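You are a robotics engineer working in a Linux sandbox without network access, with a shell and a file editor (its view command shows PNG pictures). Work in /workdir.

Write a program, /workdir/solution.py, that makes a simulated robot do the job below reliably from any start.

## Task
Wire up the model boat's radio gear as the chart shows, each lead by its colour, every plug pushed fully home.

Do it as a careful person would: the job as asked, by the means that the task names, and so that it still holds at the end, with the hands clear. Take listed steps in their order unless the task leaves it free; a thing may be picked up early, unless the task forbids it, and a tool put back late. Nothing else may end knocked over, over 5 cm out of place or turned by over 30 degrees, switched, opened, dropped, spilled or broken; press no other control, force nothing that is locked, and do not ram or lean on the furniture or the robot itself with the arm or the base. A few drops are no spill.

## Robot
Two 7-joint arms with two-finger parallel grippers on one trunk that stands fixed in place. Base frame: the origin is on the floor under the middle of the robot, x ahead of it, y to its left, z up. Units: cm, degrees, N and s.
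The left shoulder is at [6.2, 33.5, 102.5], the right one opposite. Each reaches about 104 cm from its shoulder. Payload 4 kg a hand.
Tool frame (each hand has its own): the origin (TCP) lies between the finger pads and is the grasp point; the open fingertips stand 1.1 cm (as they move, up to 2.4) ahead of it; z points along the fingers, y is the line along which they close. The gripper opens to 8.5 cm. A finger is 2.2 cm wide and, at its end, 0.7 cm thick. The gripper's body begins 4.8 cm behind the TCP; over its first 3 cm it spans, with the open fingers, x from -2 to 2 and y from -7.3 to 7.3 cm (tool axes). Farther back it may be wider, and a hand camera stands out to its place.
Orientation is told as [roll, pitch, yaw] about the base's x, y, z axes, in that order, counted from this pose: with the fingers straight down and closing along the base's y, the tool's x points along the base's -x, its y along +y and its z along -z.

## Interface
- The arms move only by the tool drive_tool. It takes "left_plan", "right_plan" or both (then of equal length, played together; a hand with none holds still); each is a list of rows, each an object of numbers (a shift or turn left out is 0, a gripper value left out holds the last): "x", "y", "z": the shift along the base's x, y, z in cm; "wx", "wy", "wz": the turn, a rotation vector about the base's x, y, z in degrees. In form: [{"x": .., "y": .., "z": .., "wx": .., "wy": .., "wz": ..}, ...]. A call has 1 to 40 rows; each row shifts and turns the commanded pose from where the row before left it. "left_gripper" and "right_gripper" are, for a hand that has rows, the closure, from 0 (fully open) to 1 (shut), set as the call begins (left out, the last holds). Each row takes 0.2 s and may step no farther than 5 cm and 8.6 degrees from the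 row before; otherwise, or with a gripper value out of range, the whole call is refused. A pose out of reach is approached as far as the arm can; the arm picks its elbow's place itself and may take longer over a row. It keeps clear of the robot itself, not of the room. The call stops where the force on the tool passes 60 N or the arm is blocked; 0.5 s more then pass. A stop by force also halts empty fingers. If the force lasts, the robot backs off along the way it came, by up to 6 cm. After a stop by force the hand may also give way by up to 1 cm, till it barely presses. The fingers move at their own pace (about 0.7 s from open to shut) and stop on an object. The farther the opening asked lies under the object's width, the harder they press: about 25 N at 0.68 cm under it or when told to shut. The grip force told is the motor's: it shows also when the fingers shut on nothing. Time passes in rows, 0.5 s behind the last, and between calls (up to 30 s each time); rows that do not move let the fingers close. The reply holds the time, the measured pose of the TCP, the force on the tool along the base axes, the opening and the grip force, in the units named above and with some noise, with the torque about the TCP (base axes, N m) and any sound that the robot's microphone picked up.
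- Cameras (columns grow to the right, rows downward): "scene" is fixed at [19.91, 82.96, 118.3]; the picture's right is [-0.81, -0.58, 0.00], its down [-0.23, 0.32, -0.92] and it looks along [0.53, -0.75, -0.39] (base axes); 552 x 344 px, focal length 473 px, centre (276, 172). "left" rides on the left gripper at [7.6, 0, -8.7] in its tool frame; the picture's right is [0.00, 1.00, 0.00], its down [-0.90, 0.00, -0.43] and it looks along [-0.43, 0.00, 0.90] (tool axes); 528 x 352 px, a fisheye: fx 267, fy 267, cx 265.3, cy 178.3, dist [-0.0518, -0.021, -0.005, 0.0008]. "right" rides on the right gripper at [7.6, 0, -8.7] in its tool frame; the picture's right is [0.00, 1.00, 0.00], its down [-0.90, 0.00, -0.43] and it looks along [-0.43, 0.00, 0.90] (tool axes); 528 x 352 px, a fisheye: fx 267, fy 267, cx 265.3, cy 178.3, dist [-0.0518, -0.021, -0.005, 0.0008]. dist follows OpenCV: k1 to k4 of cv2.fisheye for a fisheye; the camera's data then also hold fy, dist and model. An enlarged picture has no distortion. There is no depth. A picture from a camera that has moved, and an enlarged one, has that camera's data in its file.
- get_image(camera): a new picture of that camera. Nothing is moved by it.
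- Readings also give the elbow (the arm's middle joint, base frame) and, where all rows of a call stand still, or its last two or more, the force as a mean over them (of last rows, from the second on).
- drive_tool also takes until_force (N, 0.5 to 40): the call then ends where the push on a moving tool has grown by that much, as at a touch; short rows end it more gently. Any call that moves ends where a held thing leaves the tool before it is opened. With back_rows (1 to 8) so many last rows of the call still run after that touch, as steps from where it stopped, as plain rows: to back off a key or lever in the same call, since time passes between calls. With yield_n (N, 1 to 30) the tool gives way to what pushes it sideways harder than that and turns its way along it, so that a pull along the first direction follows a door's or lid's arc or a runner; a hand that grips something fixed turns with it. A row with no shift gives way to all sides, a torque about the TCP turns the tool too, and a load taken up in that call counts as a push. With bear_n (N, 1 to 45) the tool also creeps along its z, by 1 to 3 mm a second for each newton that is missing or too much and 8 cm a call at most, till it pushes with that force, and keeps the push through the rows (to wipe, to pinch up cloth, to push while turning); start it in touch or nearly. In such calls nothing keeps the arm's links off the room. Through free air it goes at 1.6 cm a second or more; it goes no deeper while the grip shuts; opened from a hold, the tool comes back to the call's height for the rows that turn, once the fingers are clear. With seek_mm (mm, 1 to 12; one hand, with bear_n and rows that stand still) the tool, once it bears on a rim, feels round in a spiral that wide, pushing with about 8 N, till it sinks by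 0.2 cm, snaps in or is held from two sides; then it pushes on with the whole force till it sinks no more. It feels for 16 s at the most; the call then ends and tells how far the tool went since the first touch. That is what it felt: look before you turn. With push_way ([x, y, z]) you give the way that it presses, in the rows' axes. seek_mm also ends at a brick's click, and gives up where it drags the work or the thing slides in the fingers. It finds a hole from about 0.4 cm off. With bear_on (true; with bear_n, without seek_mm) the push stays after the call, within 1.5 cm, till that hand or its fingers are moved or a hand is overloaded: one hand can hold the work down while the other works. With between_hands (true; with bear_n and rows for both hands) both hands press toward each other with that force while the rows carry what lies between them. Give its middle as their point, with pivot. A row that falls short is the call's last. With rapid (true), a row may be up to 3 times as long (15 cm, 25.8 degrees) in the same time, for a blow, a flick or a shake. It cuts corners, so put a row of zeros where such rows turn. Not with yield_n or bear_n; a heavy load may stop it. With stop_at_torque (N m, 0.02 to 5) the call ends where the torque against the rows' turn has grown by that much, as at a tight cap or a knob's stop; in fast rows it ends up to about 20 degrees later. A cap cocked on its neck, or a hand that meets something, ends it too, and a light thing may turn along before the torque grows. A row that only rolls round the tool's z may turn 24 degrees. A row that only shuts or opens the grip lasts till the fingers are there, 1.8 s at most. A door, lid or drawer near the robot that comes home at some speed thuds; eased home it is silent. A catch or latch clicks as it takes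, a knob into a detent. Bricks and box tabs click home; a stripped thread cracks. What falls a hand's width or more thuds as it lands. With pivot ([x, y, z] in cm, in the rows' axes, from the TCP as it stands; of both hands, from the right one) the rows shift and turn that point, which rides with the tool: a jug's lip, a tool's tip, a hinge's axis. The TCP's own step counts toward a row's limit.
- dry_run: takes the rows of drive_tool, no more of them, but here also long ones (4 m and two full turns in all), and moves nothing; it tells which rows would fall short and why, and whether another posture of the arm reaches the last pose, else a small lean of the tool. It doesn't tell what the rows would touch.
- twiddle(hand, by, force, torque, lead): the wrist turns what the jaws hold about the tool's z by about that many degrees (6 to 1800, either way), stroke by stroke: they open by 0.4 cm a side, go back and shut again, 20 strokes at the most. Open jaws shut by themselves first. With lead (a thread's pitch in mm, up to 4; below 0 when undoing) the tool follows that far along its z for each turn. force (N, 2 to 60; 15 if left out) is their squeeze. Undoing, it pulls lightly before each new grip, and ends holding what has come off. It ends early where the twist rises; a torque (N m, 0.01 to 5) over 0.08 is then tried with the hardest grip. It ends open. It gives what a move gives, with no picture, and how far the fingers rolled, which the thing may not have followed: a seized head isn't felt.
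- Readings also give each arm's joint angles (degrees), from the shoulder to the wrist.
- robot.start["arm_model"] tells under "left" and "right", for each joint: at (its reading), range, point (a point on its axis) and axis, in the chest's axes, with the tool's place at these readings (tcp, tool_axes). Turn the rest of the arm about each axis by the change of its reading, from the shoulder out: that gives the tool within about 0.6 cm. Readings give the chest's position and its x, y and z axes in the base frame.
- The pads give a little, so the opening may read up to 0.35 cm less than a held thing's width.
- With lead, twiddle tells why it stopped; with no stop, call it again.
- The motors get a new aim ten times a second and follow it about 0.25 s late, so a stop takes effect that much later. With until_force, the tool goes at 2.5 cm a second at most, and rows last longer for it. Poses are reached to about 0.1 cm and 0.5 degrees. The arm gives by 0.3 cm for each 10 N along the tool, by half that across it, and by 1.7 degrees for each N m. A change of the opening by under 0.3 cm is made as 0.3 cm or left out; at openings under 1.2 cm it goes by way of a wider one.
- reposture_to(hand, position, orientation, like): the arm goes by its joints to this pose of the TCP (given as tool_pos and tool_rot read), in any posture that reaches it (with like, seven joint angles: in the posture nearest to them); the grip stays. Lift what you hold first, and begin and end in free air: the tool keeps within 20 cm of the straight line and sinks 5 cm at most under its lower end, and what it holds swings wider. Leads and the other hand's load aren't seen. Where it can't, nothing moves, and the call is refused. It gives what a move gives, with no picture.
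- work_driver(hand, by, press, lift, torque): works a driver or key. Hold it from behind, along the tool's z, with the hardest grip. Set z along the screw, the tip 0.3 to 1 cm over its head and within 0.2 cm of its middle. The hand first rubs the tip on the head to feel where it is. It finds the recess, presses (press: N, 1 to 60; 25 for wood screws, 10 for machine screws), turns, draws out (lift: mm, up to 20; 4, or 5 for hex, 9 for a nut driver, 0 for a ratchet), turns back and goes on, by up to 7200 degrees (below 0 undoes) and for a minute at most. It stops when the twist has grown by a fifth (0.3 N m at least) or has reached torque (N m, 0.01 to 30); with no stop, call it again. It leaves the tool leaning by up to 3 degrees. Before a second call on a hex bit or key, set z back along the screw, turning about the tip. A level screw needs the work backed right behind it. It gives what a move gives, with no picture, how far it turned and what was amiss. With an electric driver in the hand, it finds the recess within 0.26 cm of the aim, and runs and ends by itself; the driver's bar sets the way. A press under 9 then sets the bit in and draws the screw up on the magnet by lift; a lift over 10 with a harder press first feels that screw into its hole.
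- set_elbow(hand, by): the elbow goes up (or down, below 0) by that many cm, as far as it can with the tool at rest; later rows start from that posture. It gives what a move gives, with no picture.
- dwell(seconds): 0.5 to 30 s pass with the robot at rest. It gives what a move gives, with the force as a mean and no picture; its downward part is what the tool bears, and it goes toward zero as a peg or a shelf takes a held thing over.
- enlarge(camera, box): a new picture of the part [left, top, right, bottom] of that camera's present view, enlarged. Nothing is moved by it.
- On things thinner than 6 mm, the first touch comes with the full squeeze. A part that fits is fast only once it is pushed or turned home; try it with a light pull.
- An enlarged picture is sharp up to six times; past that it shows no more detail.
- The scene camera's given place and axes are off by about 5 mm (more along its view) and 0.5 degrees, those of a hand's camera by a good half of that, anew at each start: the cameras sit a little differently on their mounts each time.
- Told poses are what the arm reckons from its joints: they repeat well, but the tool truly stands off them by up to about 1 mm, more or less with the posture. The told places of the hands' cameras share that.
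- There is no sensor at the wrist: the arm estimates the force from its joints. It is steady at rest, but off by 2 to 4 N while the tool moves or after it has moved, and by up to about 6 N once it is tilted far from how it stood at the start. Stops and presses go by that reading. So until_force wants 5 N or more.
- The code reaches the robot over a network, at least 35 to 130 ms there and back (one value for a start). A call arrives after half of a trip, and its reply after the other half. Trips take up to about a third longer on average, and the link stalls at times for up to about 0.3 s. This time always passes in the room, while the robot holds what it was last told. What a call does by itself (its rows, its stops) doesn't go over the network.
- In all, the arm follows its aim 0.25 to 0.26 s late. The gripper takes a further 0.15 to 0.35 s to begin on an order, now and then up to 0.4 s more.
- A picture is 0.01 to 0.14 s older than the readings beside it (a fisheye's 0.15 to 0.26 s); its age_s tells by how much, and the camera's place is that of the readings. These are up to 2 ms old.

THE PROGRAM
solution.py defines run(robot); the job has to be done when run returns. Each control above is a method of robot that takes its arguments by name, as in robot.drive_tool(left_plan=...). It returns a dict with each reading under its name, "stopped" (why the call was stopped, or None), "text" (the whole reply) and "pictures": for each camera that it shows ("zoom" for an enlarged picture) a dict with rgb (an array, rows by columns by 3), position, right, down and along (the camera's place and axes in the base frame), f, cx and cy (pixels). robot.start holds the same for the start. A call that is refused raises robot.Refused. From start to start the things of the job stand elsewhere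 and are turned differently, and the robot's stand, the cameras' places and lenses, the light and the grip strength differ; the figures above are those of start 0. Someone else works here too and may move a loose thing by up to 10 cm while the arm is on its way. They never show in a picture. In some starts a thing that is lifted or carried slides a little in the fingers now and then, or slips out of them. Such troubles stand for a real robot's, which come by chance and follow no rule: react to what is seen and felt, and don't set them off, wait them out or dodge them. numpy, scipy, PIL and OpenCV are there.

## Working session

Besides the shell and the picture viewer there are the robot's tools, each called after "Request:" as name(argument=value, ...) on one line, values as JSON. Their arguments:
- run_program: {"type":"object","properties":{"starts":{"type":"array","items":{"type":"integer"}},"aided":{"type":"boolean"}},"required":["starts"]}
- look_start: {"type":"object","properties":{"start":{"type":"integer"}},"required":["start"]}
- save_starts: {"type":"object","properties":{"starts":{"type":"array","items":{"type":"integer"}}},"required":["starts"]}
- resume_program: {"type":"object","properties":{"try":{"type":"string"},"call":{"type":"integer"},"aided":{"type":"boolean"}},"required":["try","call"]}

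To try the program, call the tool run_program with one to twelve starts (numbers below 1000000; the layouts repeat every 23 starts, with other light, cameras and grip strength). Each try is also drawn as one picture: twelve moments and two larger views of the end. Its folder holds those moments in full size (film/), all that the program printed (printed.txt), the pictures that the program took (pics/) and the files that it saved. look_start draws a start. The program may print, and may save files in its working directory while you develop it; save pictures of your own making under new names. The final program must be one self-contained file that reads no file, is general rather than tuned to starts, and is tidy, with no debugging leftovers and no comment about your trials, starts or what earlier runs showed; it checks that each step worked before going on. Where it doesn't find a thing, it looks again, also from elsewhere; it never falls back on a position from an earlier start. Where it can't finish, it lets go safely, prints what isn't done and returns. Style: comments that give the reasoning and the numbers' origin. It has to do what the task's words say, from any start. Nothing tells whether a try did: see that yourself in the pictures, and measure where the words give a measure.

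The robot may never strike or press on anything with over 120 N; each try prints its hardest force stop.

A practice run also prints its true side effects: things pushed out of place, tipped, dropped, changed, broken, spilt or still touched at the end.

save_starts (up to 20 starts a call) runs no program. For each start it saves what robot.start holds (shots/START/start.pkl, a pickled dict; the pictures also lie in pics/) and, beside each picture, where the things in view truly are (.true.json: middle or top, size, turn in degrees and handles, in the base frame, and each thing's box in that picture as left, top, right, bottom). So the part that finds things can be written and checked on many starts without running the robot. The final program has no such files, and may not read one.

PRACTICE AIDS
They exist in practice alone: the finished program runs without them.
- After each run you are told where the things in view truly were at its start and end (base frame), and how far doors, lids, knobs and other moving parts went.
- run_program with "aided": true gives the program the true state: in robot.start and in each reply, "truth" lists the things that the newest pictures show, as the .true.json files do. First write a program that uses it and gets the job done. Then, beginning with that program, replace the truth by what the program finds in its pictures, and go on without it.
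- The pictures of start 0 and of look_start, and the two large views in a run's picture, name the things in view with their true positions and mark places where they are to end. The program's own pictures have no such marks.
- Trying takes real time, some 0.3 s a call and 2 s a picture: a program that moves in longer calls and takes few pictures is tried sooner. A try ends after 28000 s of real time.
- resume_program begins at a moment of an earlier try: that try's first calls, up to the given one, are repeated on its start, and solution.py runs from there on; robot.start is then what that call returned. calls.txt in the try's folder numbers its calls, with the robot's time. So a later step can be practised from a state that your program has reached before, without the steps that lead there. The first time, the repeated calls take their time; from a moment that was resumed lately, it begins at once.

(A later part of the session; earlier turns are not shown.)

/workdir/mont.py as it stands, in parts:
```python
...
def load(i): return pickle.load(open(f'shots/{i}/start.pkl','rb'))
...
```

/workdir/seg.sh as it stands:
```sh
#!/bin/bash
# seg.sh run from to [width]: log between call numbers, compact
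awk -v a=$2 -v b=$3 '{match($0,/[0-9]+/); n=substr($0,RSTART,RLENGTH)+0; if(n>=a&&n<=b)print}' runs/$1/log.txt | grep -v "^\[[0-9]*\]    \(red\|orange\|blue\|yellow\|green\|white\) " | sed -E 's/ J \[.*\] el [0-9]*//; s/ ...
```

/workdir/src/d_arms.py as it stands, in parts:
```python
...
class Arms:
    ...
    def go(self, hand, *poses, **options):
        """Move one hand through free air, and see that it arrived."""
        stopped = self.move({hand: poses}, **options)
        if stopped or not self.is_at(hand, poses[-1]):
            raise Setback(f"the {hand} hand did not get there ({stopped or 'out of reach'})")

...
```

```bash
cd /workdir && cat src/d_arms.py; sed -n 1,25p src/t_exp.py; ./seg.sh 016_start7 592 606 170; sed -n 600,604p runs/016_start7/calls.txt | cut -c1-150
```

```text
# ---------------------------------------------------------------- moving

class Arms:
    """The robot's controls, with the latest readings.

    A pose is (TCP, yaw, lean), see tool_axes.  Yaw is not wrapped: it counts from the posture
    in which the last joint is in the middle of its range, so a move never winds it past its end.
    """

    def __init__(self, robot):
        self.robot = robot
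        self.reading = dict(robot.start)
        self.mounts = dict.fromkeys(HANDS, np.zeros(6))
        self.gains = dict.fromkeys(HANDS, np.ones(3, np.float32))
        self.heard = set()
        # The cameras' told places stand off the tools' by a fixed 1 to 2 mm; all is reckoned in the cameras' terms.
        self.offsets = {h: np.zeros(3) for h in HANDS}
        self.offsets = {h: robot.start["pictures"][h]["position"] - self.tcp(h) - self.axes(h) @ CAMERA_AT for h in HANDS}
        self.shoulder, self.yaw = {}, {}
        chest, chest_axes = np.array(self.reading["chest position"]), np.array(self.reading["chest axes"])
        for hand in HANDS:
            model = robot.start["arm_model"][hand]
            self.shoulder[hand] = chest + np.array(model["point"][1]) @ chest_axes
            # With the fingers down the last joint's axis is upright, and it adds to the yaw.
            self.yaw[hand] = model["at"][6] * np.sign(model["axis"][6][2])
            self.yaw[hand] = self.pose(hand)[1]
        self.first = {h: (View(robot.start["pictures"][h]), self.tcp(h), self.axes(h)) for h in HANDS}

    def call(self, control, **arguments):
        try:
            reply = getattr(self.robot, control)(**arguments)
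        except self.robot.Refused as refusal:
            raise Setback(f"{control} was refused: {refusal}")
        self.reading.update(reply)
        self.heard |= {sound for line in reply["text"].splitlines() if line.startswith("heard:") for sound in ("snap", "pop") if sound in line}
        for hand in HANDS:
            self.yaw[hand] = self.pose(hand)[1]
        trace(control, arguments, reply)  #DBG
        return reply

    def tcp(self, hand):
        return self.reading[hand + "_tool_pos"] + self.offsets[hand]

    def axes(self, hand):
        turn = Rotation.from_euler("xyz", self.reading[hand + "_tool_rot"], degrees=True)
        return turn.as_matrix() @ np.diag([-1.0, 1.0, -1.0])

    def gap(self, hand):
        return self.reading[hand + "_finger_gap"]

    def force(self, hand):
        return np.array(self.reading[hand + "_force"], float)

    def joints(self, hand):
        return self.reading[hand + "_joint angles"]

    def pose(self, hand):
        axes = self.axes(hand)
        yaw = self.yaw[hand] + wrap(bearing(axes[:, 1]) + 90 - self.yaw[hand])
        return self.tcp(hand), yaw, np.degrees(np.arctan2(axes[:, 2] @ heading(yaw), -axes[2, 2]))

    def outward(self, hand, point):
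        """The bearing of a point from the shoulder."""
        return bearing(point - self.shoulder[hand])

    def stretch(self, hand, pose):
        """How far the wrist is from the shoulder in this pose."""
        return np.linalg.norm(pose[0] - WRIST_TO_TCP * tool_axes(*pose[1:])[:, 2] - self.shoulder[hand])

    def within_reach(self, hand, tips, axes):
        """These tool axes, tipped about the fingertips toward the shoulder if the arm is too short."""
        way, length = tips - self.shoulder[hand], WRIST_TO_TCP + FINGERTIP
        far = np.linalg.norm(way)
        widest = np.arccos(np.clip((far ** 2 + length ** 2 - ARM_LENGTH ** 2) / (2 * far * length), -1, 1))
        excess = np.arccos(axes[:, 2] @ way / far) - widest
        return axes if excess <= 0 else Rotation.from_rotvec(excess * unit(np.cross(axes[:, 2], way))).as_matrix() @ axes

    def unfolded(self, hand, tips, yaw, lean, side):
        """This yaw, turned to that side of the arm as far as it takes to keep the elbow off its end."""
        for _ in range(40):
            if np.linalg.norm(tips - (WRIST_TO_TCP + FINGERTIP) * tool_axes(yaw, lean)[:, 2] - self.shoulder[hand]) < ARM_FOLDED:
                yaw += side
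        return yaw

    def rows(self, hand, poses, step):
        """Rows through these poses, on which the fingertips go along straight lines."""
        rows = []
        last, at, axes = self.pose(hand), self.tcp(hand), self.axes(hand)
        side = 1 if poses[-1][1] + last[1] > 2 * self.outward(hand, at) else -1
        for pose in poses:
            ends = [np.r_[p[0] + FINGERTIP * tool_axes(*p[1:])[:, 2], p[1:]] for p in (last, pose)]
            span = ends[1] - ends[0]
            count = int(max(1, np.ceil(np.linalg.norm(span[:3]) / step), np.ceil(np.linalg.norm(span[3:]) / 7.0)))
            for k in range(1, count + 1):
                now = ends[0] + span * k / count
                next_axes = self.within_reach(hand, now[:3], tool_axes(self.unfolded(hand, now[:3], *now[3:], side), now[4]))
                next_at = now[:3] - FINGERTIP * next_axes[:, 2]
                row = np.r_[next_at - at, Rotation.from_matrix(next_axes @ axes.T).as_rotvec(degrees=True)]
                parts = int(np.linalg.norm(row[3:]) / 8.5) + 1  # a row may turn by 8.6 degrees at most
                rows += [row / parts] * parts
                at, axes = next_at, next_axes
            last = pose
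        return rows

    def move(self, paths, gap=None, step=3.0, **options):
        """Drive the hands along their paths ({hand: poses}); returns why it stopped, or None.

        Two still rows at the end let the hand come to rest, since a picture is up to 0.26 s old.
        """
        plans = {hand: self.rows(hand, poses, step) for hand, poses in paths.items()}
        length = max(map(len, plans.values())) + 2
        for first in range(0, length, 40):
            arguments = {hand + "_plan": plan((rows + [()] * length)[first:min(first + 40, length)])
                         for hand, rows in plans.items()}
            if gap is not None:
                arguments.update({hand + "_gripper": closure(gap) for hand in plans})
            stopped = self.call("drive_tool", **arguments, **options)["stopped"]
            if stopped:
                return stopped
        return None

    def is_at(self, hand, pose):
        tips = [at + FINGERTIP * tool_axes(yaw, lean)[:, 2] for at, yaw, lean in (self.pose(hand), pose)]
        return np.linalg.norm(tips[0] - tips[1]) < 1.0

    def go(self, hand, *poses, **options):
        """Move one hand through free air, and see that it arrived."""
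        stopped = self.move({hand: poses}, **options)
        if stopped or not self.is_at(hand, poses[-1]):
            raise Setback(f"the {hand} hand did not get there ({stopped or 'out of reach'})")

    def step(self, hand, rows, **options):
        """Plain rows.  They go on from the pose last commanded, which under a load is not the one measured."""
        return self.call("drive_tool", **{hand + "_plan": plan(rows)}, **options)["stopped"]

    def grip(self, hand, gap):
        self.step(hand, [()], **{hand + "_gripper": closure(gap)})

    def settle_posture(self, hand):
        """With the fingers down in free air: get the elbow up and neither shoulder nor wrist flipped.

        From any other posture the swing to the sockets runs a joint into its end.
        """
        joints = self.joints(hand)
        if joints[1] < 0 or abs(joints[2]) > 110 or abs(joints[4]) > 100 or joints[5] < 0:
            with suppress(Setback):  # a refusal moves nothing, and the posture may still do
                self.call("reposture_to", hand=hand, position=self.reading[hand + "_tool_pos"],
                          orientation=self.reading[hand + "_tool_rot"],
                          like=[0, 30, 0, 80, 0, 70, float(np.clip(-SIDE[hand] * self.yaw[hand], -150, 150))])

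    def picture(self, hand, box=None):
        reply = self.call("get_image", camera=hand) if box is None else self.call("enlarge", camera=hand, box=box)
        view = View(reply["pictures"][hand if box is None else "zoom"], self.mounts[hand])
        view.gain = self.gains[hand]
        self.offsets[hand] += 0.3 * (view.told_at - self.tcp(hand) - self.axes(hand) @ CAMERA_AT)  # averages out the rounding
        return view

    def picture_of(self, hand, spot, half):
        """An enlarged picture that shows about `half` to each side of `spot`."""
        view, at, axes = self.first[hand]
        spot = at + axes @ ((spot - self.tcp(hand)) @ self.axes(hand))  # as if the hand were still there
        size = min(view.focal[0] * np.arctan(half / np.linalg.norm(spot - view.at)), 170)
        middle = np.clip(view.project(spot), size + 1, np.array(view.rgb.shape[1::-1]) - size - 1)
        return self.picture(hand, [int(v) for v in (*(middle - size), *(middle + size))])


def plan(rows):
    return [dict(zip(("x", "y", "z", "wx", "wy", "wz"), map(float, row))) for row in rows]


def looking_at(target, distance, yaw, lean):
    """The pose from which a hand's camera has `target` in the middle of what the fingers leave free."""
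    return target - tool_axes(yaw, lean) @ (CAMERA_AT + distance * CAMERA_ALONG), yaw, lean


def raised(pose, by):
    return pose[0] + by * UP, pose[1], pose[2]


def drawn_back(pose, by):
    return pose[0] - by * tool_axes(*pose[1:])[:, 2], pose[1], pose[2]
def run(robot):
    job = Job(robot)
    job.get_bearings()
    arms, board, planner = job.arms, job.board, job.planner
    for colour, socket, hand in (("orange", "FUSE OUT", "left"), ("green", "RECEIVER RUDDER", "right"), ("red", "FUSE IN", "left"), ("yellow", "RECEIVER SPEED", "right")):
      try:
        top = board.socket(socket)
        plugs = job.search(colour)
        job.bring_out(hand)
        spot = board.to_base([17, SOCKETS[socket][0], 0])
        job.views = [job.picture_from(spot, 22.0, (0, 0), 34.0)]
        cords = job.cords(spot, 22.0, [board.table + 0.3], colour)
        plug = min(plugs, key=lambda p: p.at[0])
        hold = planner.best_hold(hand, plug, (0, -4, -8, -12, -16, -20, -24, -28, -32))
        note("EXP", colour, plug.pose, hold.tilt, truth_of(colour))
        hold = job.pick_up(plug, hold)
        planner.loose.remove(plug)
        tip, wyaw = planner.wall(hand, colour, hold, socket)
        land = planner.landing([top, tip], cords)
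        note("wall", board.to_board(tip), wyaw, "landing", land)
        way = bearing(land - tip)
        start = arms.pose(hand)
        high = np.r_[(land - HANG_OFFSET * heading(way))[:2], board.table + HANG_HEIGHT]
        job.carry(colour, hold, raised(start, 12.0), hold.pose(high, way, 20 + hold.tilt))
        arms.call("dwell", seconds=1.0)
 <592> l n=6 [60.79,18.56,88.5] [-0.4,61.2,175.3] F [2.0,4.4,0.3] g 1.3 32.0 
[593] hold 0.57 [-0.17 0.05 2.5 ] 27.2 => [-0.11 0.05 2.45] 26.8 
 <594> l n=4 [59.7,18.4,86.08] [0.3,61.9,176.5] F [0.2,2.7,-0.8] g 1.3 31.7 
 <595> l n=11 [59.72,18.4,82.39] [0.3,61.8,176.0] F [2.3,3.9,0.1] g 1.3 31.7 
 <596> l n=10 [59.73,18.4,81.75] [0.3,61.8,176.0] F [2.3,4.1,-0.2] g 1.3 31.5 STOP 
 <597> l n=1 [59.73,18.4,81.75] [0.4,61.8,176.0] F [3.0,4.1,-1.2] g 1.3 31.7 
[598] hold 0.57 [-0.11 0.05 2.45] 26.8 => [-0.03 0.04 2.4 ] 26.0 
[598] hole [0.05 -0.09 0. ] low 0.26 [-0.2 0.04 2.62] F [3. 4.1 -1.2]
 <599> l n=2 [59.71,18.44,82.29] [0.3,61.8,176.0] F [1.9,6.3,-0.6] g 1.3 32.0 
 <600> l n=4 [58.78,18.34,82.25] [-0.8,62.3,175.0] F [2.8,4.2,-0.3] g 1.3 32.0 
 <601> l n=10 [58.84,18.36,81.18] [0.4,62.7,176.6] F [2.2,5.4,-2.5] g 1.3 32.4 STOP 
 <602> l n=1 [58.85,18.36,81.23] [0.4,62.6,176.6] F [2.1,5.2,-2.6] g 1.3 32.0 
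[602] first [0.08 -0.02 -0.59] 
 <603> l n=6 [58.61,18.38,80.74] [0.9,65.0,177.2] F [4.8,5.0,19.7] g 1.3 31.4 
[603] push set() [0.01 -0.01 -0.99] 91.0 
 <604> l n=6 [58.6,18.38,80.71] [0.9,65.1,177.2] F [4.4,5.2,20.5] g 1.3 31.6 
[604] push set() [0.01 -0.01 -1.01] 91.1 
 <605> l n=6 [58.82,18.37,80.48] [1.1,61.0,177.3] F [3.5,4.6,21.0] g 1.3 32.0 ['heard: snap']
[605] push {'snap'} [-0.07 -0. -1.4 ] 87.0 
 <606> l n=2 [58.92,18.33,80.51] [0.4,59.6,176.6] F [5.1,4.5,6.9] g 1.3 31.6 
600 1068.2 s drive_tool
601 1070.2 s drive_tool
602 1071.0 s drive_tool
603 1072.8 s drive_tool
604 1074.5 s drive_tool
```

```bash
cd /workdir && cp solution.py old/solution_016.py && cp -r src old/src_016 && grep "<60[3-5]>" runs/016_start7/log.txt | cut -c1-40 && cat > solution.py <<'EOF'
import numpy as np
def show(robot, tag):
    r = robot.get_image(camera="left")
    t = r["truth"]; t = t.get("things", t) if isinstance(t, dict) else t
    print(tag, r["left_tool_pos"], r["left_tool_rot"], r["left_force"], [(x["name"], x["centre"], x.get("tilt"), x.get("size")) for x in t if "plug" in x["name"] and ("yellow" in x["name"] or "blue" in x["name"])])
def run(robot):
    show(robot, "start")
    r = robot.drive_tool(left_plan=[{}]*8, bear_n=32, push_way=[0.3,0,-1]); print(r["text"][-200:])
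    show(robot, "pushed")
    r = robot.drive_tool(left_plan=[{"z":0.3}]*3)
    show(robot, "unloaded")
    r = robot.drive_tool(left_plan=[{}]*3, left_gripper=0.7)
    show(robot, "open")
    robot.enlarge(camera="left", box=[205,175,325,295])
EOF
```

```text
  <603> 1072.8 drive l n=6 [58.61, 18.38
  <604> 1074.5 drive l n=6 [58.6, 18.38,
  <605> 1076.3 drive l n=6 [58.82, 18.37
```

Request:
resume_program(try="016_start7", call=605, aided=true)

```text
start 7: the program crashed; ended at 1076 s after 1 calls; force stops 0; side effects: yellow lead b is still touched; blue lead is still touched; picture: runs/017_start7/film.png
truly, at the start (base frame, cm): red lead middle [86.1, 31.3, 74.2]; red plug middle [77.7, 31.1, 74.6], turned -56.0 degrees; red plug middle [80.8, 26.5, 74.6], turned -56.0 degrees; orange lead middle [82.6, 44.2, 74.2]; orange plug middle [73.3, 43.2, 74.6], turned -66.0 degrees; orange plug middle [75.5, 38.1, 74.6], turned -66.0 degrees; blue lead middle [85.4, 17.7, 74.2]; blue plug middle [77.9, 19.4, 74.6], turned -102.0 degrees; blue plug middle [76.8, 14.0, 74.6], turned -102.0 degrees; yellow lead middle [80.3, -15.0, 74.2]; yellow plug middle [73.7, -8.1, 74.6], turned -119.0 degrees; yellow plug middle [71.0, -12.9, 74.6], turned -119.0 degrees; green lead middle [79.9, -29.5, 74.2]; green plug middle [74.4, -21.8, 74.6], turned -128.0 degrees; green plug middle [71.0, -26.2, 74.6], turned -128.0 degrees; white lead middle [87.0, 3.9, 74.2]
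truly, at the end (base frame, cm): red lead middle [62.0, 43.3, 82.8]; red plug middle [60.8, 37.8, 79.1], turned -102.0 degrees; red plug middle [60.8, 45.2, 79.5], turned -60.0 degrees; orange lead middle [65.0, 29.7, 81.8]; orange plug middle [60.8, 27.2, 79.1], turned -125.0 degrees; orange plug middle [60.8, 33.4, 79.1], turned -64.0 degrees; blue lead middle [61.9, 20.4, 79.8]; blue plug middle [60.8, 22.8, 79.1], turned -76.0 degrees; blue plug middle [60.8, 11.0, 79.5], turned -58.0 degrees; yellow lead middle [63.0, 13.4, 80.9]; yellow plug middle [60.8, 3.6, 78.7], turned -73.0 degrees; yellow plug middle [60.8, 18.4, 79.0], turned -53.0 degrees; green lead middle [57.2, -4.8, 80.6]; green plug middle [60.8, -0.8, 78.7], turned -172.0 degrees; green plug middle [60.8, -12.6, 79.3], turned -82.0 degrees; white lead middle [58.5, -15.9, 80.3]
Traceback (most recent call last):
  File "solution.py", line 7, in run
    show(robot, "start")
    ~~~~^^^^^^^^^^^^^^^^
  File "solution.py", line 5, in show
    print(tag, r["left_tool_pos"], r["left_tool_rot"], r["left_force"], [(x["name"], x["centre"], x.get("tilt"), x.get("size")) for x in t if "plug" in x["name"] and ("yellow" in x["name"] or "blue" in x["name"])])
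               ~^^^^^^^^^^^^^^^^^
KeyError: 'left_tool_pos'
```

```bash
cd /workdir && sed -i 's/r\["left_tool_pos"\], r\["left_tool_rot"\], r\["left_force"\], //' solution.py && sed -i 's/print(r\["text"\]\[-200:\])/print(r["left_tool_pos"], r["left_tool_rot"], r["left_force"])/' solution.py
```

```text
(no output)
```

Request:
resume_program(try="016_start7", call=605, aided=true)

```text
start 7: the program ran to its end; ended at 1082 s after 8 calls; force stops 0; side effects: blue lead is still touched; picture: runs/018_start7/film.png
truly, at the start (base frame, cm): red lead middle [86.1, 31.3, 74.2]; red plug middle [77.7, 31.1, 74.6], turned -56.0 degrees; red plug middle [80.8, 26.5, 74.6], turned -56.0 degrees; orange lead middle [82.6, 44.2, 74.2]; orange plug middle [73.3, 43.2, 74.6], turned -66.0 degrees; orange plug middle [75.5, 38.1, 74.6], turned -66.0 degrees; blue lead middle [85.4, 17.7, 74.2]; blue plug middle [77.9, 19.4, 74.6], turned -102.0 degrees; blue plug middle [76.8, 14.0, 74.6], turned -102.0 degrees; yellow lead middle [80.3, -15.0, 74.2]; yellow plug middle [73.7, -8.1, 74.6], turned -119.0 degrees; yellow plug middle [71.0, -12.9, 74.6], turned -119.0 degrees; green lead middle [79.9, -29.5, 74.2]; green plug middle [74.4, -21.8, 74.6], turned -128.0 degrees; green plug middle [71.0, -26.2, 74.6], turned -128.0 degrees; white lead middle [87.0, 3.9, 74.2]
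truly, at the end (base frame, cm): red lead middle [62.0, 43.3, 82.8]; red plug middle [60.8, 37.8, 79.1], turned -102.0 degrees; red plug middle [60.8, 45.2, 79.5], turned -60.0 degrees; orange lead middle [65.0, 29.7, 81.8]; orange plug middle [60.8, 27.2, 79.1], turned -125.0 degrees; orange plug middle [60.8, 33.4, 79.1], turned -64.0 degrees; blue lead middle [61.9, 20.4, 79.7]; blue plug middle [60.8, 22.8, 79.1], turned -76.0 degrees; blue plug middle [60.8, 11.0, 79.5], turned -58.0 degrees; yellow lead middle [63.0, 13.3, 80.9]; yellow plug middle [60.8, 3.6, 78.7], turned -73.0 degrees; yellow plug middle [60.8, 18.4, 79.1], turned -49.0 degrees; green lead middle [57.2, -4.8, 80.6]; green plug middle [60.8, -0.8, 78.7], turned -172.0 degrees; green plug middle [60.8, -12.6, 79.3], turned -82.0 degrees; white lead middle [58.5, -15.9, 80.3]
start [('blue plug', [60.8, 22.8, 79.1], 0, [1.3, 1.3, 4.6]), ('blue plug', [60.8, 11.0, 79.5], 0, [1.3, 1.3, 4.6]), ('yellow plug', [60.8, 3.6, 78.7], 0, [1.3, 1.3, 5.0]), ('yellow plug', [60.8, 18.4, 79.0], 1, [1.3, 1.3, 5.0])]
[58.95, 18.34, 80.13] [1.7, 61.4, 177.7] [-3.6, 6.5, 31.7]
pushed [('blue plug', [60.8, 22.8, 79.1], 0, [1.3, 1.3, 4.6]), ('blue plug', [60.8, 11.0, 79.5], 1, [1.3, 1.3, 4.6]), ('yellow plug', [60.8, 3.6, 78.7], 0, [1.3, 1.3, 5.0]), ('yellow plug', [60.9, 18.4, 79.0], 3, [1.3, 1.3, 5.0])]
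unloaded [('blue plug', [60.8, 22.8, 79.1], 0, [1.3, 1.3, 4.6]), ('blue plug', [60.8, 11.0, 79.5], 1, [1.3, 1.3, 4.6]), ('yellow plug', [60.8, 3.6, 78.7], 0, [1.3, 1.3, 5.0]), ('yellow plug', [60.9, 18.4, 79.0], 3, [1.3, 1.3, 5.0])]
open [('blue plug', [60.8, 22.8, 79.1], 0, [1.3, 1.3, 4.6]), ('blue plug', [60.8, 11.0, 79.5], 1, [1.3, 1.3, 4.6]), ('yellow plug', [60.8, 3.6, 78.7], 0, [1.3, 1.3, 5.0]), ('yellow plug', [60.8, 18.4, 79.1], 1, [1.3, 1.3, 5.0])]
```

```bash
cd /workdir && python3 - <<'EOF'
s=open('solution.py').read()
s=s[:s.index('def run')]+'''def go(robot, tag, **k):
    r = robot.drive_tool(**k); print(tag, r["left_tool_pos"], r["left_tool_rot"], r["left_force"], [l for l in r["text"].splitlines() if l.startswith("heard")])
    t = robot.get_image(camera="left")["truth"]; t = t.get("things", t) if isinstance(t, dict) else t
    print("    ", [(x["centre"], x.get("tilt")) for x in t if x["name"] == "yellow plug" and x["centre"][1] > 10])
def run(robot):
    go(robot, "unload", left_plan=[{"z":0.3,"x":-0.1}]*2)
    for i in range(4): go(robot, "pull", left_plan=[{"z":0.15}]*2)
    go(robot, "push", left_plan=[{}]*6, bear_n=21, push_way=[-0.35,0,-1])
    go(robot, "unload", left_plan=[{"z":0.3,"x":0.1}]*2)
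    go(robot, "open", left_plan=[{}]*3, left_gripper=0.7)
'''
open('solution.py','w').write(s)
EOF
```

```text
(no output)
```

Request:
resume_program(try="016_start7", call=605, aided=true)

```text
start 7: the program ran to its end; ended at 1086 s after 16 calls; force stops 0; side effects: none; picture: runs/019_start7/film.png
truly, at the start (base frame, cm): red lead middle [86.1, 31.3, 74.2]; red plug middle [77.7, 31.1, 74.6], turned -56.0 degrees; red plug middle [80.8, 26.5, 74.6], turned -56.0 degrees; orange lead middle [82.6, 44.2, 74.2]; orange plug middle [73.3, 43.2, 74.6], turned -66.0 degrees; orange plug middle [75.5, 38.1, 74.6], turned -66.0 degrees; blue lead middle [85.4, 17.7, 74.2]; blue plug middle [77.9, 19.4, 74.6], turned -102.0 degrees; blue plug middle [76.8, 14.0, 74.6], turned -102.0 degrees; yellow lead middle [80.3, -15.0, 74.2]; yellow plug middle [73.7, -8.1, 74.6], turned -119.0 degrees; yellow plug middle [71.0, -12.9, 74.6], turned -119.0 degrees; green lead middle [79.9, -29.5, 74.2]; green plug middle [74.4, -21.8, 74.6], turned -128.0 degrees; green plug middle [71.0, -26.2, 74.6], turned -128.0 degrees; white lead middle [87.0, 3.9, 74.2]
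truly, at the end (base frame, cm): red lead middle [62.0, 43.3, 82.8]; red plug middle [60.8, 37.8, 79.1], turned -102.0 degrees; red plug middle [60.8, 45.2, 79.5], turned -60.0 degrees; orange lead middle [65.0, 29.7, 81.8]; orange plug middle [60.8, 27.2, 79.1], turned -125.0 degrees; orange plug middle [60.8, 33.4, 79.1], turned -64.0 degrees; blue lead middle [61.9, 20.4, 79.8]; blue plug middle [60.8, 22.8, 79.1], turned -76.0 degrees; blue plug middle [60.8, 11.0, 79.5], turned -58.0 degrees; yellow lead middle [62.9, 13.4, 80.9]; yellow plug middle [60.8, 3.6, 78.7], turned -73.0 degrees; yellow plug middle [60.8, 18.4, 79.2], turned -49.0 degrees; green lead middle [57.2, -4.8, 80.6]; green plug middle [60.8, -0.8, 78.7], turned -172.0 degrees; green plug middle [60.8, -12.6, 79.3], turned -82.0 degrees; white lead middle [58.5, -15.9, 80.3]
unload [58.69, 18.38, 80.49] [1.1, 60.4, 177.3] [9.1, 4.2, 10.5] []
     [([60.7, 18.4, 79.1], 2)]
pull [58.67, 18.37, 80.51] [0.7, 59.9, 177.0] [9.1, 3.3, 4.8] []
     [([60.7, 18.4, 79.1], 3)]
pull [58.61, 18.4, 80.53] [0.6, 59.5, 176.8] [10.9, 2.6, 0.4] []
     [([60.7, 18.4, 79.1], 4)]
pull [58.56, 18.4, 80.56] [0.5, 59.1, 176.7] [12.1, 2.2, -4.2] []
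     [([60.6, 18.4, 79.1], 5)]
pull [58.52, 18.41, 80.58] [0.4, 58.7, 176.6] [12.0, 2.3, -7.9] []
     [([60.6, 18.4, 79.1], 5)]
push [58.39, 18.42, 80.52] [0.9, 61.1, 177.2] [10.4, 4.3, 17.5] []
     [([60.5, 18.4, 79.1], 8)]
unload [58.41, 18.41, 80.54] [0.8, 60.4, 177.1] [10.2, 3.3, 11.6] []
     [([60.5, 18.4, 79.1], 8)]
open [58.39, 18.41, 80.55] [0.8, 60.3, 177.2] [2.5, 4.5, 0.4] []
     [([60.8, 18.4, 79.2], 0)]
```

```bash
cd /workdir && python3 - <<'EOF'
s=open('solution.py').read()
s=s[:s.index('def run')]+'''def run(robot):
    go(robot, "unload", left_plan=[{"z":0.3,"x":0.1}]*2)
    go(robot, "open", left_plan=[{}]*3, left_gripper=0.7)
    go(robot, "wait", left_plan=[{}]*10)
    go(robot, "shut", left_plan=[{}]*3, left_gripper=1.0)
    go(robot, "push", left_plan=[{}]*8, bear_n=15, push_way=[-0.1,0,-1])
    go(robot, "push", left_plan=[{}]*8, bear_n=25, push_way=[-0.1,0,-1])
    go(robot, "unload", left_plan=[{"z":0.3,"x":0.05}]*3)
    go(robot, "open", left_plan=[{}]*3, left_gripper=0.7)
    go(robot, "wait", left_plan=[{}]*10)
    robot.enlarge(camera="left", box=[205,175,325,295])
'''
open('solution.py','w').write(s)
EOF
```

```text
(no output)
```

Request:
resume_program(try="016_start7", call=605, aided=true)

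```text
start 7: the program ran to its end; ended at 1094 s after 19 calls; force stops 0; side effects: blue lead is still touched; picture: runs/020_start7/film.png
truly, at the start (base frame, cm): red lead middle [86.1, 31.3, 74.2]; red plug middle [77.7, 31.1, 74.6], turned -56.0 degrees; red plug middle [80.8, 26.5, 74.6], turned -56.0 degrees; orange lead middle [82.6, 44.2, 74.2]; orange plug middle [73.3, 43.2, 74.6], turned -66.0 degrees; orange plug middle [75.5, 38.1, 74.6], turned -66.0 degrees; blue lead middle [85.4, 17.7, 74.2]; blue plug middle [77.9, 19.4, 74.6], turned -102.0 degrees; blue plug middle [76.8, 14.0, 74.6], turned -102.0 degrees; yellow lead middle [80.3, -15.0, 74.2]; yellow plug middle [73.7, -8.1, 74.6], turned -119.0 degrees; yellow plug middle [71.0, -12.9, 74.6], turned -119.0 degrees; green lead middle [79.9, -29.5, 74.2]; green plug middle [74.4, -21.8, 74.6], turned -128.0 degrees; green plug middle [71.0, -26.2, 74.6], turned -128.0 degrees; white lead middle [87.0, 3.9, 74.2]
truly, at the end (base frame, cm): red lead middle [62.0, 43.3, 82.8]; red plug middle [60.8, 37.8, 79.1], turned -102.0 degrees; red plug middle [60.8, 45.2, 79.5], turned -60.0 degrees; orange lead middle [65.0, 29.7, 81.8]; orange plug middle [60.8, 27.2, 79.1], turned -125.0 degrees; orange plug middle [60.8, 33.4, 79.1], turned -64.0 degrees; blue lead middle [61.9, 20.4, 79.7]; blue plug middle [60.8, 22.8, 79.1], turned -76.0 degrees; blue plug middle [60.8, 11.0, 79.5], turned -58.0 degrees; yellow lead middle [63.0, 13.3, 80.9]; yellow plug middle [60.8, 3.6, 78.7], turned -73.0 degrees; yellow plug middle [60.8, 18.4, 79.1], turned -54.0 degrees; green lead middle [57.2, -4.8, 80.6]; green plug middle [60.8, -0.8, 78.7], turned -172.0 degrees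; green plug middle [60.8, -12.6, 79.3], turned -82.0 degrees; white lead middle [58.5, -15.9, 80.3]
unload [58.89, 18.34, 80.52] [0.6, 60.0, 176.8] [4.2, 4.7, 12.0] []
     [([60.9, 18.4, 79.1], 2)]
open [58.89, 18.38, 80.48] [0.5, 60.1, 176.8] [2.8, 6.4, 0.2] []
     [([60.8, 18.4, 79.1], 1)]
wait [58.89, 18.38, 80.48] [0.5, 60.1, 176.8] [2.8, 6.3, 0.4] []
     [([60.8, 18.4, 79.1], 1)]
shut [58.89, 18.33, 80.51] [0.5, 60.1, 176.8] [2.0, 4.0, -0.7] []
     [([60.8, 18.4, 79.1], 1)]
push [58.93, 18.35, 80.43] [0.7, 59.7, 177.1] [0.4, 5.2, 14.4] []
     [([60.9, 18.4, 79.1], 2)]
push [59.04, 18.33, 80.32] [0.8, 60.6, 177.3] [-1.6, 6.2, 25.1] []
     [([60.9, 18.4, 79.1], 4)]
unload [59.08, 18.32, 80.35] [0.7, 59.6, 177.0] [2.1, 5.4, 9.7] []
     [([61.0, 18.4, 79.1], 5)]
open [59.09, 18.37, 80.36] [0.5, 59.8, 176.9] [2.8, 4.6, 0.6] []
     [([60.8, 18.4, 79.1], 1)]
wait [59.08, 18.36, 80.35] [0.5, 59.8, 176.9] [2.7, 4.6, 0.6] []
     [([60.8, 18.4, 79.1], 1)]
```

```bash
cd /workdir && cat src/e_plan.py && ls runs | sed 's/_start.*//' | uniq -c | tail -12
```

```text
# ---------------------------------------------------------------- planning

def hand_points(gap):
    """Points all over the hand, too close for the aerial to pass between, in the tool frame."""
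    points = []
    for z in np.arange(FINGERTIP, -8.0, -0.7):
        width = np.interp(z, [-6.7, -2.0, 0.0, 1.4, FINGERTIP], [7.2, gap / 2 + 3.6, gap / 2 + 1.4, gap / 2 + 1.1, gap / 2 + 0.7])
        half = PAD_HALF if z > -1.4 else 2.0
        inner = gap / 2 if z > -4.8 else 0.4
        points += [(x, sign * y, z) for x in np.linspace(-half, half, int(2.5 * half) + 1) for sign in (-1, 1)
                   for y in np.linspace(inner, width, int(1.2 * (width - inner)) + 2)]
    points += [(*(4.0 * heading(a)[:2]), z) for a in np.arange(0.0, 360, 24) for z in np.arange(-8.0, -32, -2)]
    for x, z in (((6, 9.4), (-8.2, -11.6)), ((3.5, 7.3), (-14, -17)), ((-6, -3), (-8.3, -12))):  # camera and housings
        points += [(a, b, c) for a in np.linspace(*x, 3) for b in (-2.2, -1.1, 0, 1.1, 2.2) for c in np.linspace(*z, 3)]
    return np.array(points)


OPEN_HAND, SHUT_HAND = hand_points(APPROACH_GAP), hand_points(2 * BARREL_RADIUS)


class Hold:
    """A plug in the tool frame: the middle of its barrel, and its tilt.

    At tilt 0 the plug lies square to the fingers; above 0 they lean toward the pin.
    """

    def __init__(self, at, tilt):
        self.at, self.tilt = np.array(at, float), tilt
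        self.pin = np.array([-np.cos(np.radians(tilt)), 0.0, np.sin(np.radians(tilt))])
        self.ahead = self.at[0] / self.pin[0]  # of the pads' middle, about which the plug can swivel
        self.pivot = self.at - self.ahead * self.pin

    @staticmethod
    def of(plug, pose):
        """The hold that closing the jaws in this pose gives: they centre and align the plug."""
        return Hold((plug.at - pose[0]) @ tool_axes(*pose[1:]) * [1, 0, 1], plug.pitch - pose[2])

    def swivelled(self, tilt):
        return Hold(self.pivot + self.ahead * Hold(self.at, tilt).pin, tilt)

    def lowered(self, by, pose):
        """The hold that looks the same to the camera, but has the plug lower by this much in this pose."""
        sight = self.at + BARREL_HALF * self.pin - CAMERA_AT
        return Hold(self.at - by * sight / (tool_axes(*pose[1:]) @ sight)[2], self.tilt)

    def pose(self, at, yaw, pitch):
        """The hand's pose that has the plug's middle at `at`."""
        return at - tool_axes(yaw, pitch - self.tilt) @ self.at, yaw, pitch - self.tilt

    def tip(self, colour, pose):
        """Where the pin's tip is with the hand in this pose."""
        return pose[0] + tool_axes(*pose[1:]) @ (self.at + (BARREL_HALF + PIN_LENGTH[colour in POWER_LEADS]) * self.pin)

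    def on_tip(self, colour, tip, yaw, lean):
        """The hand's pose that has the pin's tip at `tip`."""
        return tip - self.tip(colour, (0.0, yaw, lean)), yaw, lean

    def is_firm(self):
        """Enough barrel is in the pads, and enough stands out for them to stay clear of the module."""
        free = BARREL_HALF - (np.array([-PAD_HALF, 0, FINGERTIP]) - self.at) @ self.pin
        return 0.05 < free < 1.4 and self.pivot[2] < FINGERTIP + 0.05


class Planner:
    """Chooses grasps, places to swivel a plug or lay it down, and the way to hold it over a socket."""

    def __init__(self, arms, board, filled):
        self.arms, self.board, self.filled = arms, board, filled
        self.loose = []  # the plugs last seen lying about

    def boxes(self, but=None):
        """All plugs except `but`, as boxes like the fixtures."""
        boxes = [(-0.65, 0.65, y - 0.65, y + 0.65, top + BARREL_HALF + RELIEF_END) for y, top in map(SOCKETS.get, self.filled)]
        return boxes + [(x - 0.55, x + 0.55, y - 0.55, y + 0.55, z + BARREL_RADIUS) for plug in self.loose
                        if but is None or np.linalg.norm(plug.at - but.at) > 1.0
                        for t in (-0.8, 0, 0.8) for x, y, z in [self.board.to_board(plug.at + t * plug.pin)]]

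    def room(self, pose, but=None, points=OPEN_HAND):
        """The least distance of the hand from anything but the table, on its last 5 cm to this pose."""
        axes = tool_axes(*pose[1:])
        points = np.concatenate([pose[0] + 0.2 * UP + points @ axes.T - by * axes[:, 2] for by in (0.0, 2.3, 5.0)])
        low = points[:, 2] < self.board.table + 12  # higher up there is only the chart
        return min(self.board.clearance(points[low], self.boxes(but)).min(initial=9.0), self.board.off_chart(points).min())

    def hold(self, plug, tilt, aside=0.0, deepest=DEEPEST):
        """The deepest hold at this tilt that what the plug lies on allows."""
        lean = np.radians(plug.pitch - tilt)
        height = plug.at[2] + 0.4 * np.sin(np.radians(plug.pitch)) - self.board.floor(plug.at) - 0.04
        beyond = np.clip((height - PAD_HALF * abs(np.sin(lean))) / max(np.cos(lean), 0.3), 0.0, deepest)
        behind = 0.3 + 0.26 * beyond  # at the best tilt that leaves 0.55 cm of the barrel free below the pads
        return Hold(np.array([0.0, aside, FINGERTIP - beyond]) + behind * Hold(np.zeros(3), tilt).pin, tilt)

    def grasp(self, hand, plug, hold):
        """The hand's pose for this hold, with the yaw inside the last joint's range."""
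        outward = self.arms.outward(hand, plug.at)
        return hold.pose(plug.at, outward + np.clip(wrap(plug.yaw - outward), -YAW_RANGE, YAW_RANGE), plug.pitch)

    def reaches(self, hand, pose):
        return abs(pose[2]) < 55 and ARM_FOLDED < self.arms.stretch(hand, pose) < ARM_LENGTH - 0.2

    def best_hold(self, hand, plug, costs=TILT_COST, asides=(0.0, -0.45, 0.45, -0.85, 0.85, -1.25, 1.25), deepest=DEEPEST):
        """The cheapest hold that the hand can take, and its cost; no hold if there is none.

        Next to an obstacle the plug is taken off the middle of the jaws.  More than 0.45 cm off, a
        finger has to come down beside it first and then shove it over.
        """
        best = np.inf, None
        for cost, tilt, aside in sorted((cost + 9 * aside ** 2, tilt, aside) for tilt, cost in costs.items() for aside in asides):
            if cost >= best[0]:
                break
            hold = self.hold(plug, tilt, aside, deepest)
            pose = self.grasp(hand, plug, hold)
            if self.reaches(hand, pose):
                room = self.room(pose, plug)
                if abs(aside) > 0.5 and room > 0.15:
                    room = min(room, self.room(raised(self.grasp(hand, plug, self.hold(plug, tilt, np.sign(aside) * 0.45)), 1.2), plug))
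                cost += 16 * max(0.0, 0.55 - room)
                if room > 0.15 and cost < best[0]:
                    best = cost, hold
        return best

    def wall(self, hand, colour, hold, near):
        """Where on a module's back face to swivel a plug: the place for its pin's tip, the hand's yaw and its lean.

        The steeper the plug stands, the better the wall's push turns it; but the more the hand leans,
        the nearer it comes to the plugs that are already in.
        """
        places = []
        for middle, half, top, _ in MODULES:
            for y in np.arange(middle - half + 0.9, middle + half - 0.8, 0.7):
                tip = self.board.to_base([MODULE_X[1], y, top - 1.0])
                if self.board.clearance(tip + 1.6 * self.board.axes[:, 0]) > 1.0:
                    places += [(abs(y - near) + 0.1 * abs(yaw - 0.6 * self.arms.outward(hand, tip)) + 0.35 * abs(lean + hold.tilt - 46),
                                tip, self.board.yaw + yaw, lean) for yaw in (-18, 0, 18) for lean in (40, 46, 52, 58)]
        best = np.inf, None
        for cost, tip, yaw, lean in sorted(places, key=lambda place: place[0]):
            if cost >= best[0]:
                break
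            poses = [hold.on_tip(colour, tip + 1.2 * heading(yaw), yaw, lean), hold.swivelled(BEST_TILT + 6).on_tip(colour, tip, yaw, lean)]
            if ARM_FOLDED + 1 < self.arms.stretch(hand, raised(poses[1], 3.0)) and self.arms.stretch(hand, poses[0]) < ARM_LENGTH - 1:
                room = min(self.room(raised(pose, -0.2), points=SHUT_HAND) for pose in poses)
                cost += 14 * max(0.0, 0.7 - room)
                if room > 0.15 and cost < best[0]:
                    best = cost, (tip, yaw, lean)
        if best[1] is None:
            raise Setback("there is no room to turn the plug in the fingers")
        return best[1]

    def open_place(self, plug, anchor, cords, fits):
        """The plug as it should be laid down: on bare table, easy to take, and where its cord leaves it in peace.

        `anchor` is the tail of its plugged-in mate, if any; `fits` tells whether the hand can put it there.
        """
        y = self.board.to_board(plug.at if anchor is None else anchor)[1]
        options = []
        for at in self.board.to_base(lattice(np.arange(11.5, 21, 1.5), y + np.arange(-20.0, 21, 2), BARREL_RADIUS)):
            natural = plug.yaw if anchor is None else bearing(anchor - at)
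            for turn in (-30, 0, 30):
                laid = Plug(plug.colour, [*at, natural + turn, 0.0])
                moved = np.linalg.norm(at - plug.at)
                pull = 0.0 if anchor is None else abs(np.linalg.norm((anchor - at)[:2]) - SLACK_REACH)
                crowd = max([0.0] + [5 - np.linalg.norm(p.at - at) for p in self.loose if np.linalg.norm(p.at - plug.at) > 1.0])
                taking = min([40] + [TILT_COST[tilt] for tilt in (14, 0, -8, -15) for hand in HANDS
                                     if self.reaches(hand, self.grasp(hand, laid, self.hold(laid, tilt + 3)))])
                options.append((0.4 * moved + 4 * max(0.0, 3 - moved) + 1.5 * pull + 4 * crowd + taking + 0.06 * abs(turn)
                                + 30 * clutter(laid, cords, True), laid))
        for _, laid in sorted(options, key=lambda option: option[0])[:60]:
            if fits(laid) and any(self.best_hold(hand, laid)[0] < 12 for hand in HANDS):
                return laid
        raise Setback(f"there is no free place for the {plug.colour} plug")

    def socket_yaw(self, hand, socket, hold):
        """From which side to hold the plug over a socket: clear of its neighbours, the elbow not folded up."""
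        top = self.board.socket(socket)

        def cost(yaw):
            seated = hold.pose(top + BARREL_HALF * UP, yaw, 90.0)
            folded = max(0.0, ARM_FOLDED + 2.5 - self.arms.stretch(hand, raised(seated, 7.0)))
            x, y, _ = self.board.to_board(seated[0] + OPEN_HAND @ tool_axes(*seated[1:]).T).T
            beside = min([9.0] + [np.hypot(x, y - SOCKETS[s][0]).min() - BARREL_RADIUS for s in self.filled if s != socket])
            return 10 * folded + 60 * max(0.0, 0.7 - beside) + 0.2 * abs(yaw - 0.6 * self.arms.outward(hand, top))

        return min(self.board.yaw + np.arange(-28.0, 29.0, 4.0), key=cost)


def clutter(plug, cords, with_middle=False):
    """Share of the patches where the fingertips come down (and where the plug is to lie) that a cord crosses."""
    offsets = lattice([-0.6, 0.35, 1.3], [-1.9, -1.3, 1.3, 1.9])
    if with_middle:
        offsets = np.r_[offsets, lattice(np.linspace(-2.4, 2.0, 6), [0.0])]
    spots = plug.at + offsets[:, :1] * heading(plug.yaw) + offsets[:, 1:] * heading(plug.yaw + 90)
    return np.mean(cords.query(spots[:, :2])[0] < 0.33)
      1 009
      4 010
      3 011
      3 012
      2 013
      4 014
      6 015
     10 016
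      1 017
      1 018
      1 019
      1 020
```

```bash
cd /workdir && cat > v/second.py <<'EOF'
import re,sys,glob,pickle,numpy as np
sys.path.insert(0,'.')
SY={"BATTERY OUT":34.35,"FUSE IN":26.9,"FUSE OUT":22.5,"CONTROLLER POWER":16.2,"CONTROLLER MOTOR":11.8,"CONTROLLER SIGNAL":7.4,"MOTOR IN":0,"RECEIVER SPEED":-7.5,"RECEIVER RUDDER":-11.9,"RECEIVER LIGHT":-16.3,"SERVO IN":-23.6,"MAST LIGHT IN":-32.1}
wrap=lambda a:(a+180)%360-180
rows=[]
for run in sorted(sum([glob.glob(f'runs/{p}_start*') for p in sys.argv[1:]],[])):
    c=glob.glob(run+'/k*_cal.pkl')
    if not c: continue
    b=pickle.load(open(c[0],'rb'))['board']
    L=[l for l in open(run+'/log.txt').read().splitlines() if not l.startswith('  <')]
    groups=[]  # (n, options, event)
    opts=[]
    for l in L:
        m=re.match(r'\[(\d+)\]\s+option (\w+) \[(.*?)\]',l)
        if m:
            p=tuple(float(x) for x in m[3].split())
            if p not in opts: opts.append(p)
            continue
        m=re.match(r'\[(\d+)\] (CONNECT|FETCH|NEARER|UNSEEN|SETBACK) (\w+) (.*)',l)
        if m: groups.append((int(m[1]),opts,m[2],m[3],m[4])); opts=[]
    for g,h in zip(groups,groups[1:]):
        if g[2]=='CONNECT' and len(g[1])==2 and h[3]==g[3] and h[2]!='SETBACK':
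            s=re.match(r'([A-Z ]+) (left|right) \[(.*?)\]',g[4]); A=np.array([float(x) for x in s[3].split()])
            B=max(g[1],key=lambda p:np.linalg.norm(np.array(p[:2])-A[:2])); sy=SY[s[1]]+b[1]
            f=lambda p:(p[0]-b[0],p[1]-sy,wrap(p[3]))
            a,b0=f(A),f(B); b1=f(h[1][0]) if h[1] else (np.nan,)*3
            sg=1 if b0[1]>a[1] else -1
            rows.append((run[5:],g[0],g[3][:3],s[2][0],*[v for p in (a,b0,b1) for v in (p[0],sg*p[1],sg*p[2])],h[2]))
seen=set()
for r in sorted(rows,key=lambda r:r[7]):
    k=(r[2],round(r[4]),round(r[5]),round(r[7]),round(r[8]),round(r[10]) if r[10]==r[10] else 0)
    if k in seen: continue
    seen.add(k)
    print(f"{r[0].replace('_start','/'):7s}{r[2]} {r[3]} A {r[4]:.0f} {r[5]:3.0f} | B {r[7]:.1f} {r[8]:3.0f} {r[9]:3.0f} -> {r[10]:4.1f} {r[11]:3.0f} {r[12]:4.0f} {r[13][0]}")
EOF
python3 v/second.py 015 016
```

```text
016/8  red l A 12  -0 | B 7.6   6  64 ->  nan nan  nan U
016/2  blu l A 12   3 | B 10.3   8  22 ->  8.8   7  -75 F
016/6  ora l A 13 -17 | B 10.3 -12  26 ->  8.7 -10   94 F
016/9  blu l A 13   2 | B 11.1   7  15 ->  8.8   7  -73 F
016/2  ora l A 11   6 | B 11.3  12  -2 ->  9.3  14  -83 F
016/1  blu l A 12   2 | B 11.3   7   7 ->  nan nan  nan U
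016/9  yel r A 13   8 | B 11.5  13  11 -> 10.2  13  -88 F
016/7  yel r A 13  12 | B 11.5  16  41 -> 10.0  14  -87 F
016/6  whi r A 11   2 | B 11.7   7  -6 ->  8.9   6  -92 F
016/2  gre r A 12  -2 | B 11.7   4   5 ->  9.6   3  -88 F
015/14 blu l A 11   3 | B 11.8   8  -5 ->  9.2  12  -81 F
016/0  ora l A 12   8 | B 11.8  14   3 ->  8.7  19  -90 C
016/3  blu l A 14   2 | B 12.0   7  16 ->  8.8   8  -74 F
015/3  gre r A 12   1 | B 12.2   6  -7 -> 10.9   5  -92 F
016/7  ora l A 15   5 | B 12.7  10  23 ->  9.1  16  -80 F
016/5  gre r A 15   9 | B 12.8  13  29 -> 10.8  13  -89 F
016/0  whi l A 11   5 | B 12.9  11 -33 -> 15.7   9 -177 C
016/9  whi r A 15 -10 | B 13.0  -5  16 ->  9.7  -2  113 F
016/9  ora l A 12   8 | B 13.4  14  -9 -> 12.1  13  -97 C
016/4  whi r A 11  11 | B 13.4  16 -24 -> 11.5  15  -98 F
016/3  whi r A 11  11 | B 13.4  16  -3 -> 11.7  15  -95 F
016/7  gre r A 10 -14 | B 13.7  -9 -37 -> 11.3  -6  113 C
016/4  ora l A 11  10 | B 13.9  14 -29 -> 12.8  14  -98 C
016/9  red l A 14   6 | B 14.1  12  -1 -> 12.2  13  -97 C
016/0  gre r A 13   3 | B 14.1   9 -15 -> 12.7   8 -101 C
016/5  red l A 12   0 | B 14.5   5 -24 ->  9.0   9  -76 C
016/3  yel r A 12   7 | B 14.6  12 -27 -> 13.4  12 -103 C
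016/6  red l A 12   2 | B 14.8   7 -25 ->  9.9  11  -82 F
016/1  gre r A 12   9 | B 14.9  14 -35 -> 13.8  14 -104 C
016/2  whi r A 16  10 | B 14.9  15  23 -> 12.6  14  -99 C
015/14 gre r A 14   3 | B 15.0   9  -8 -> 14.5   7  -97 C
016/1  ora l A 12 -15 | B 15.1 -10 -30 -> 12.6  -6  118 C
015/6  gre r A 15  -1 | B 15.3   4  -2 -> 11.0   5  157 F
016/6  gre r A 15  -1 | B 15.3   4  -2 -> 11.7   5  164 C
015/0  red l A 15   1 | B 15.4   6  -9 ->  9.0  12  -73 C
016/0  red l A 15   1 | B 15.4   6  -9 -> 13.5  10  -98 C
016/5  ora l A 14  10 | B 15.6  16 -13 -> 14.1  15 -109 C
016/8  gre r A 14   3 | B 15.9   8 -19 -> 14.1   8 -113 C
016/1  red l A 19   7 | B 16.0  12  28 -> 14.0  10  -99 C
016/7  blu l A 17   3 | B 16.0   9  12 -> 14.3   9 -106 C
015/5  blu l A 14   1 | B 16.1   6 -22 ->  9.3  14  -85 F
016/5  blu l A 14   1 | B 16.1   6 -23 -> 14.3   7 -115 C
015/0  blu l A 15  -4 | B 16.7   1 -15 -> 11.3   1  155 C
016/6  blu r A 18   3 | B 17.3   8   9 -> 13.4  11 -109 C
016/4  blu l A 17  -7 | B 17.6  -2  -6 -> 11.5   0  147 C
016/8  blu l A 15  -5 | B 17.8  -0 -28 -> 11.9   3  168 C
016/5  whi r A 16   9 | B 17.9  14 -24 -> 15.2  14 -123 C
016/4  red l A 17   8 | B 17.9  13  -5 -> 16.2  12 -115 C
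016/8  ora l A 15   5 | B 18.2  10 -33 -> 17.7  10 -111 F
016/2  red l A 16   5 | B 18.6  10 -27 -> 16.7  10 -125 C
016/9  gre r A 16 -12 | B 18.6  -7 -28 -> 15.4  -3  132 C
016/3  red l A 18   7 | B 18.9  12  -9 -> 15.6  11 -121 C
016/3  ora l A 17   9 | B 19.9  13 -36 -> 18.1  13 -127 C
016/7  red l A 17   7 | B 20.1  11 -34 -> 17.3  10 -138 C
016/4  gre r A 23 -10 | B 20.6  -5  23 -> 16.3  -3  138 F
016/7  whi l A 18   7 | B 21.0  12 -28 -> 14.7  10 -150 C
016/1  yel r A 19 -12 | B 21.4  -7 -25 -> 16.8  -4  152 C
016/0  yel r A 19   5 | B 21.4  10 -27 -> 15.0   9 -146 C
016/2  yel r A 22 -12 | B 24.9  -7 -28 -> 22.1  -6  162 C
```

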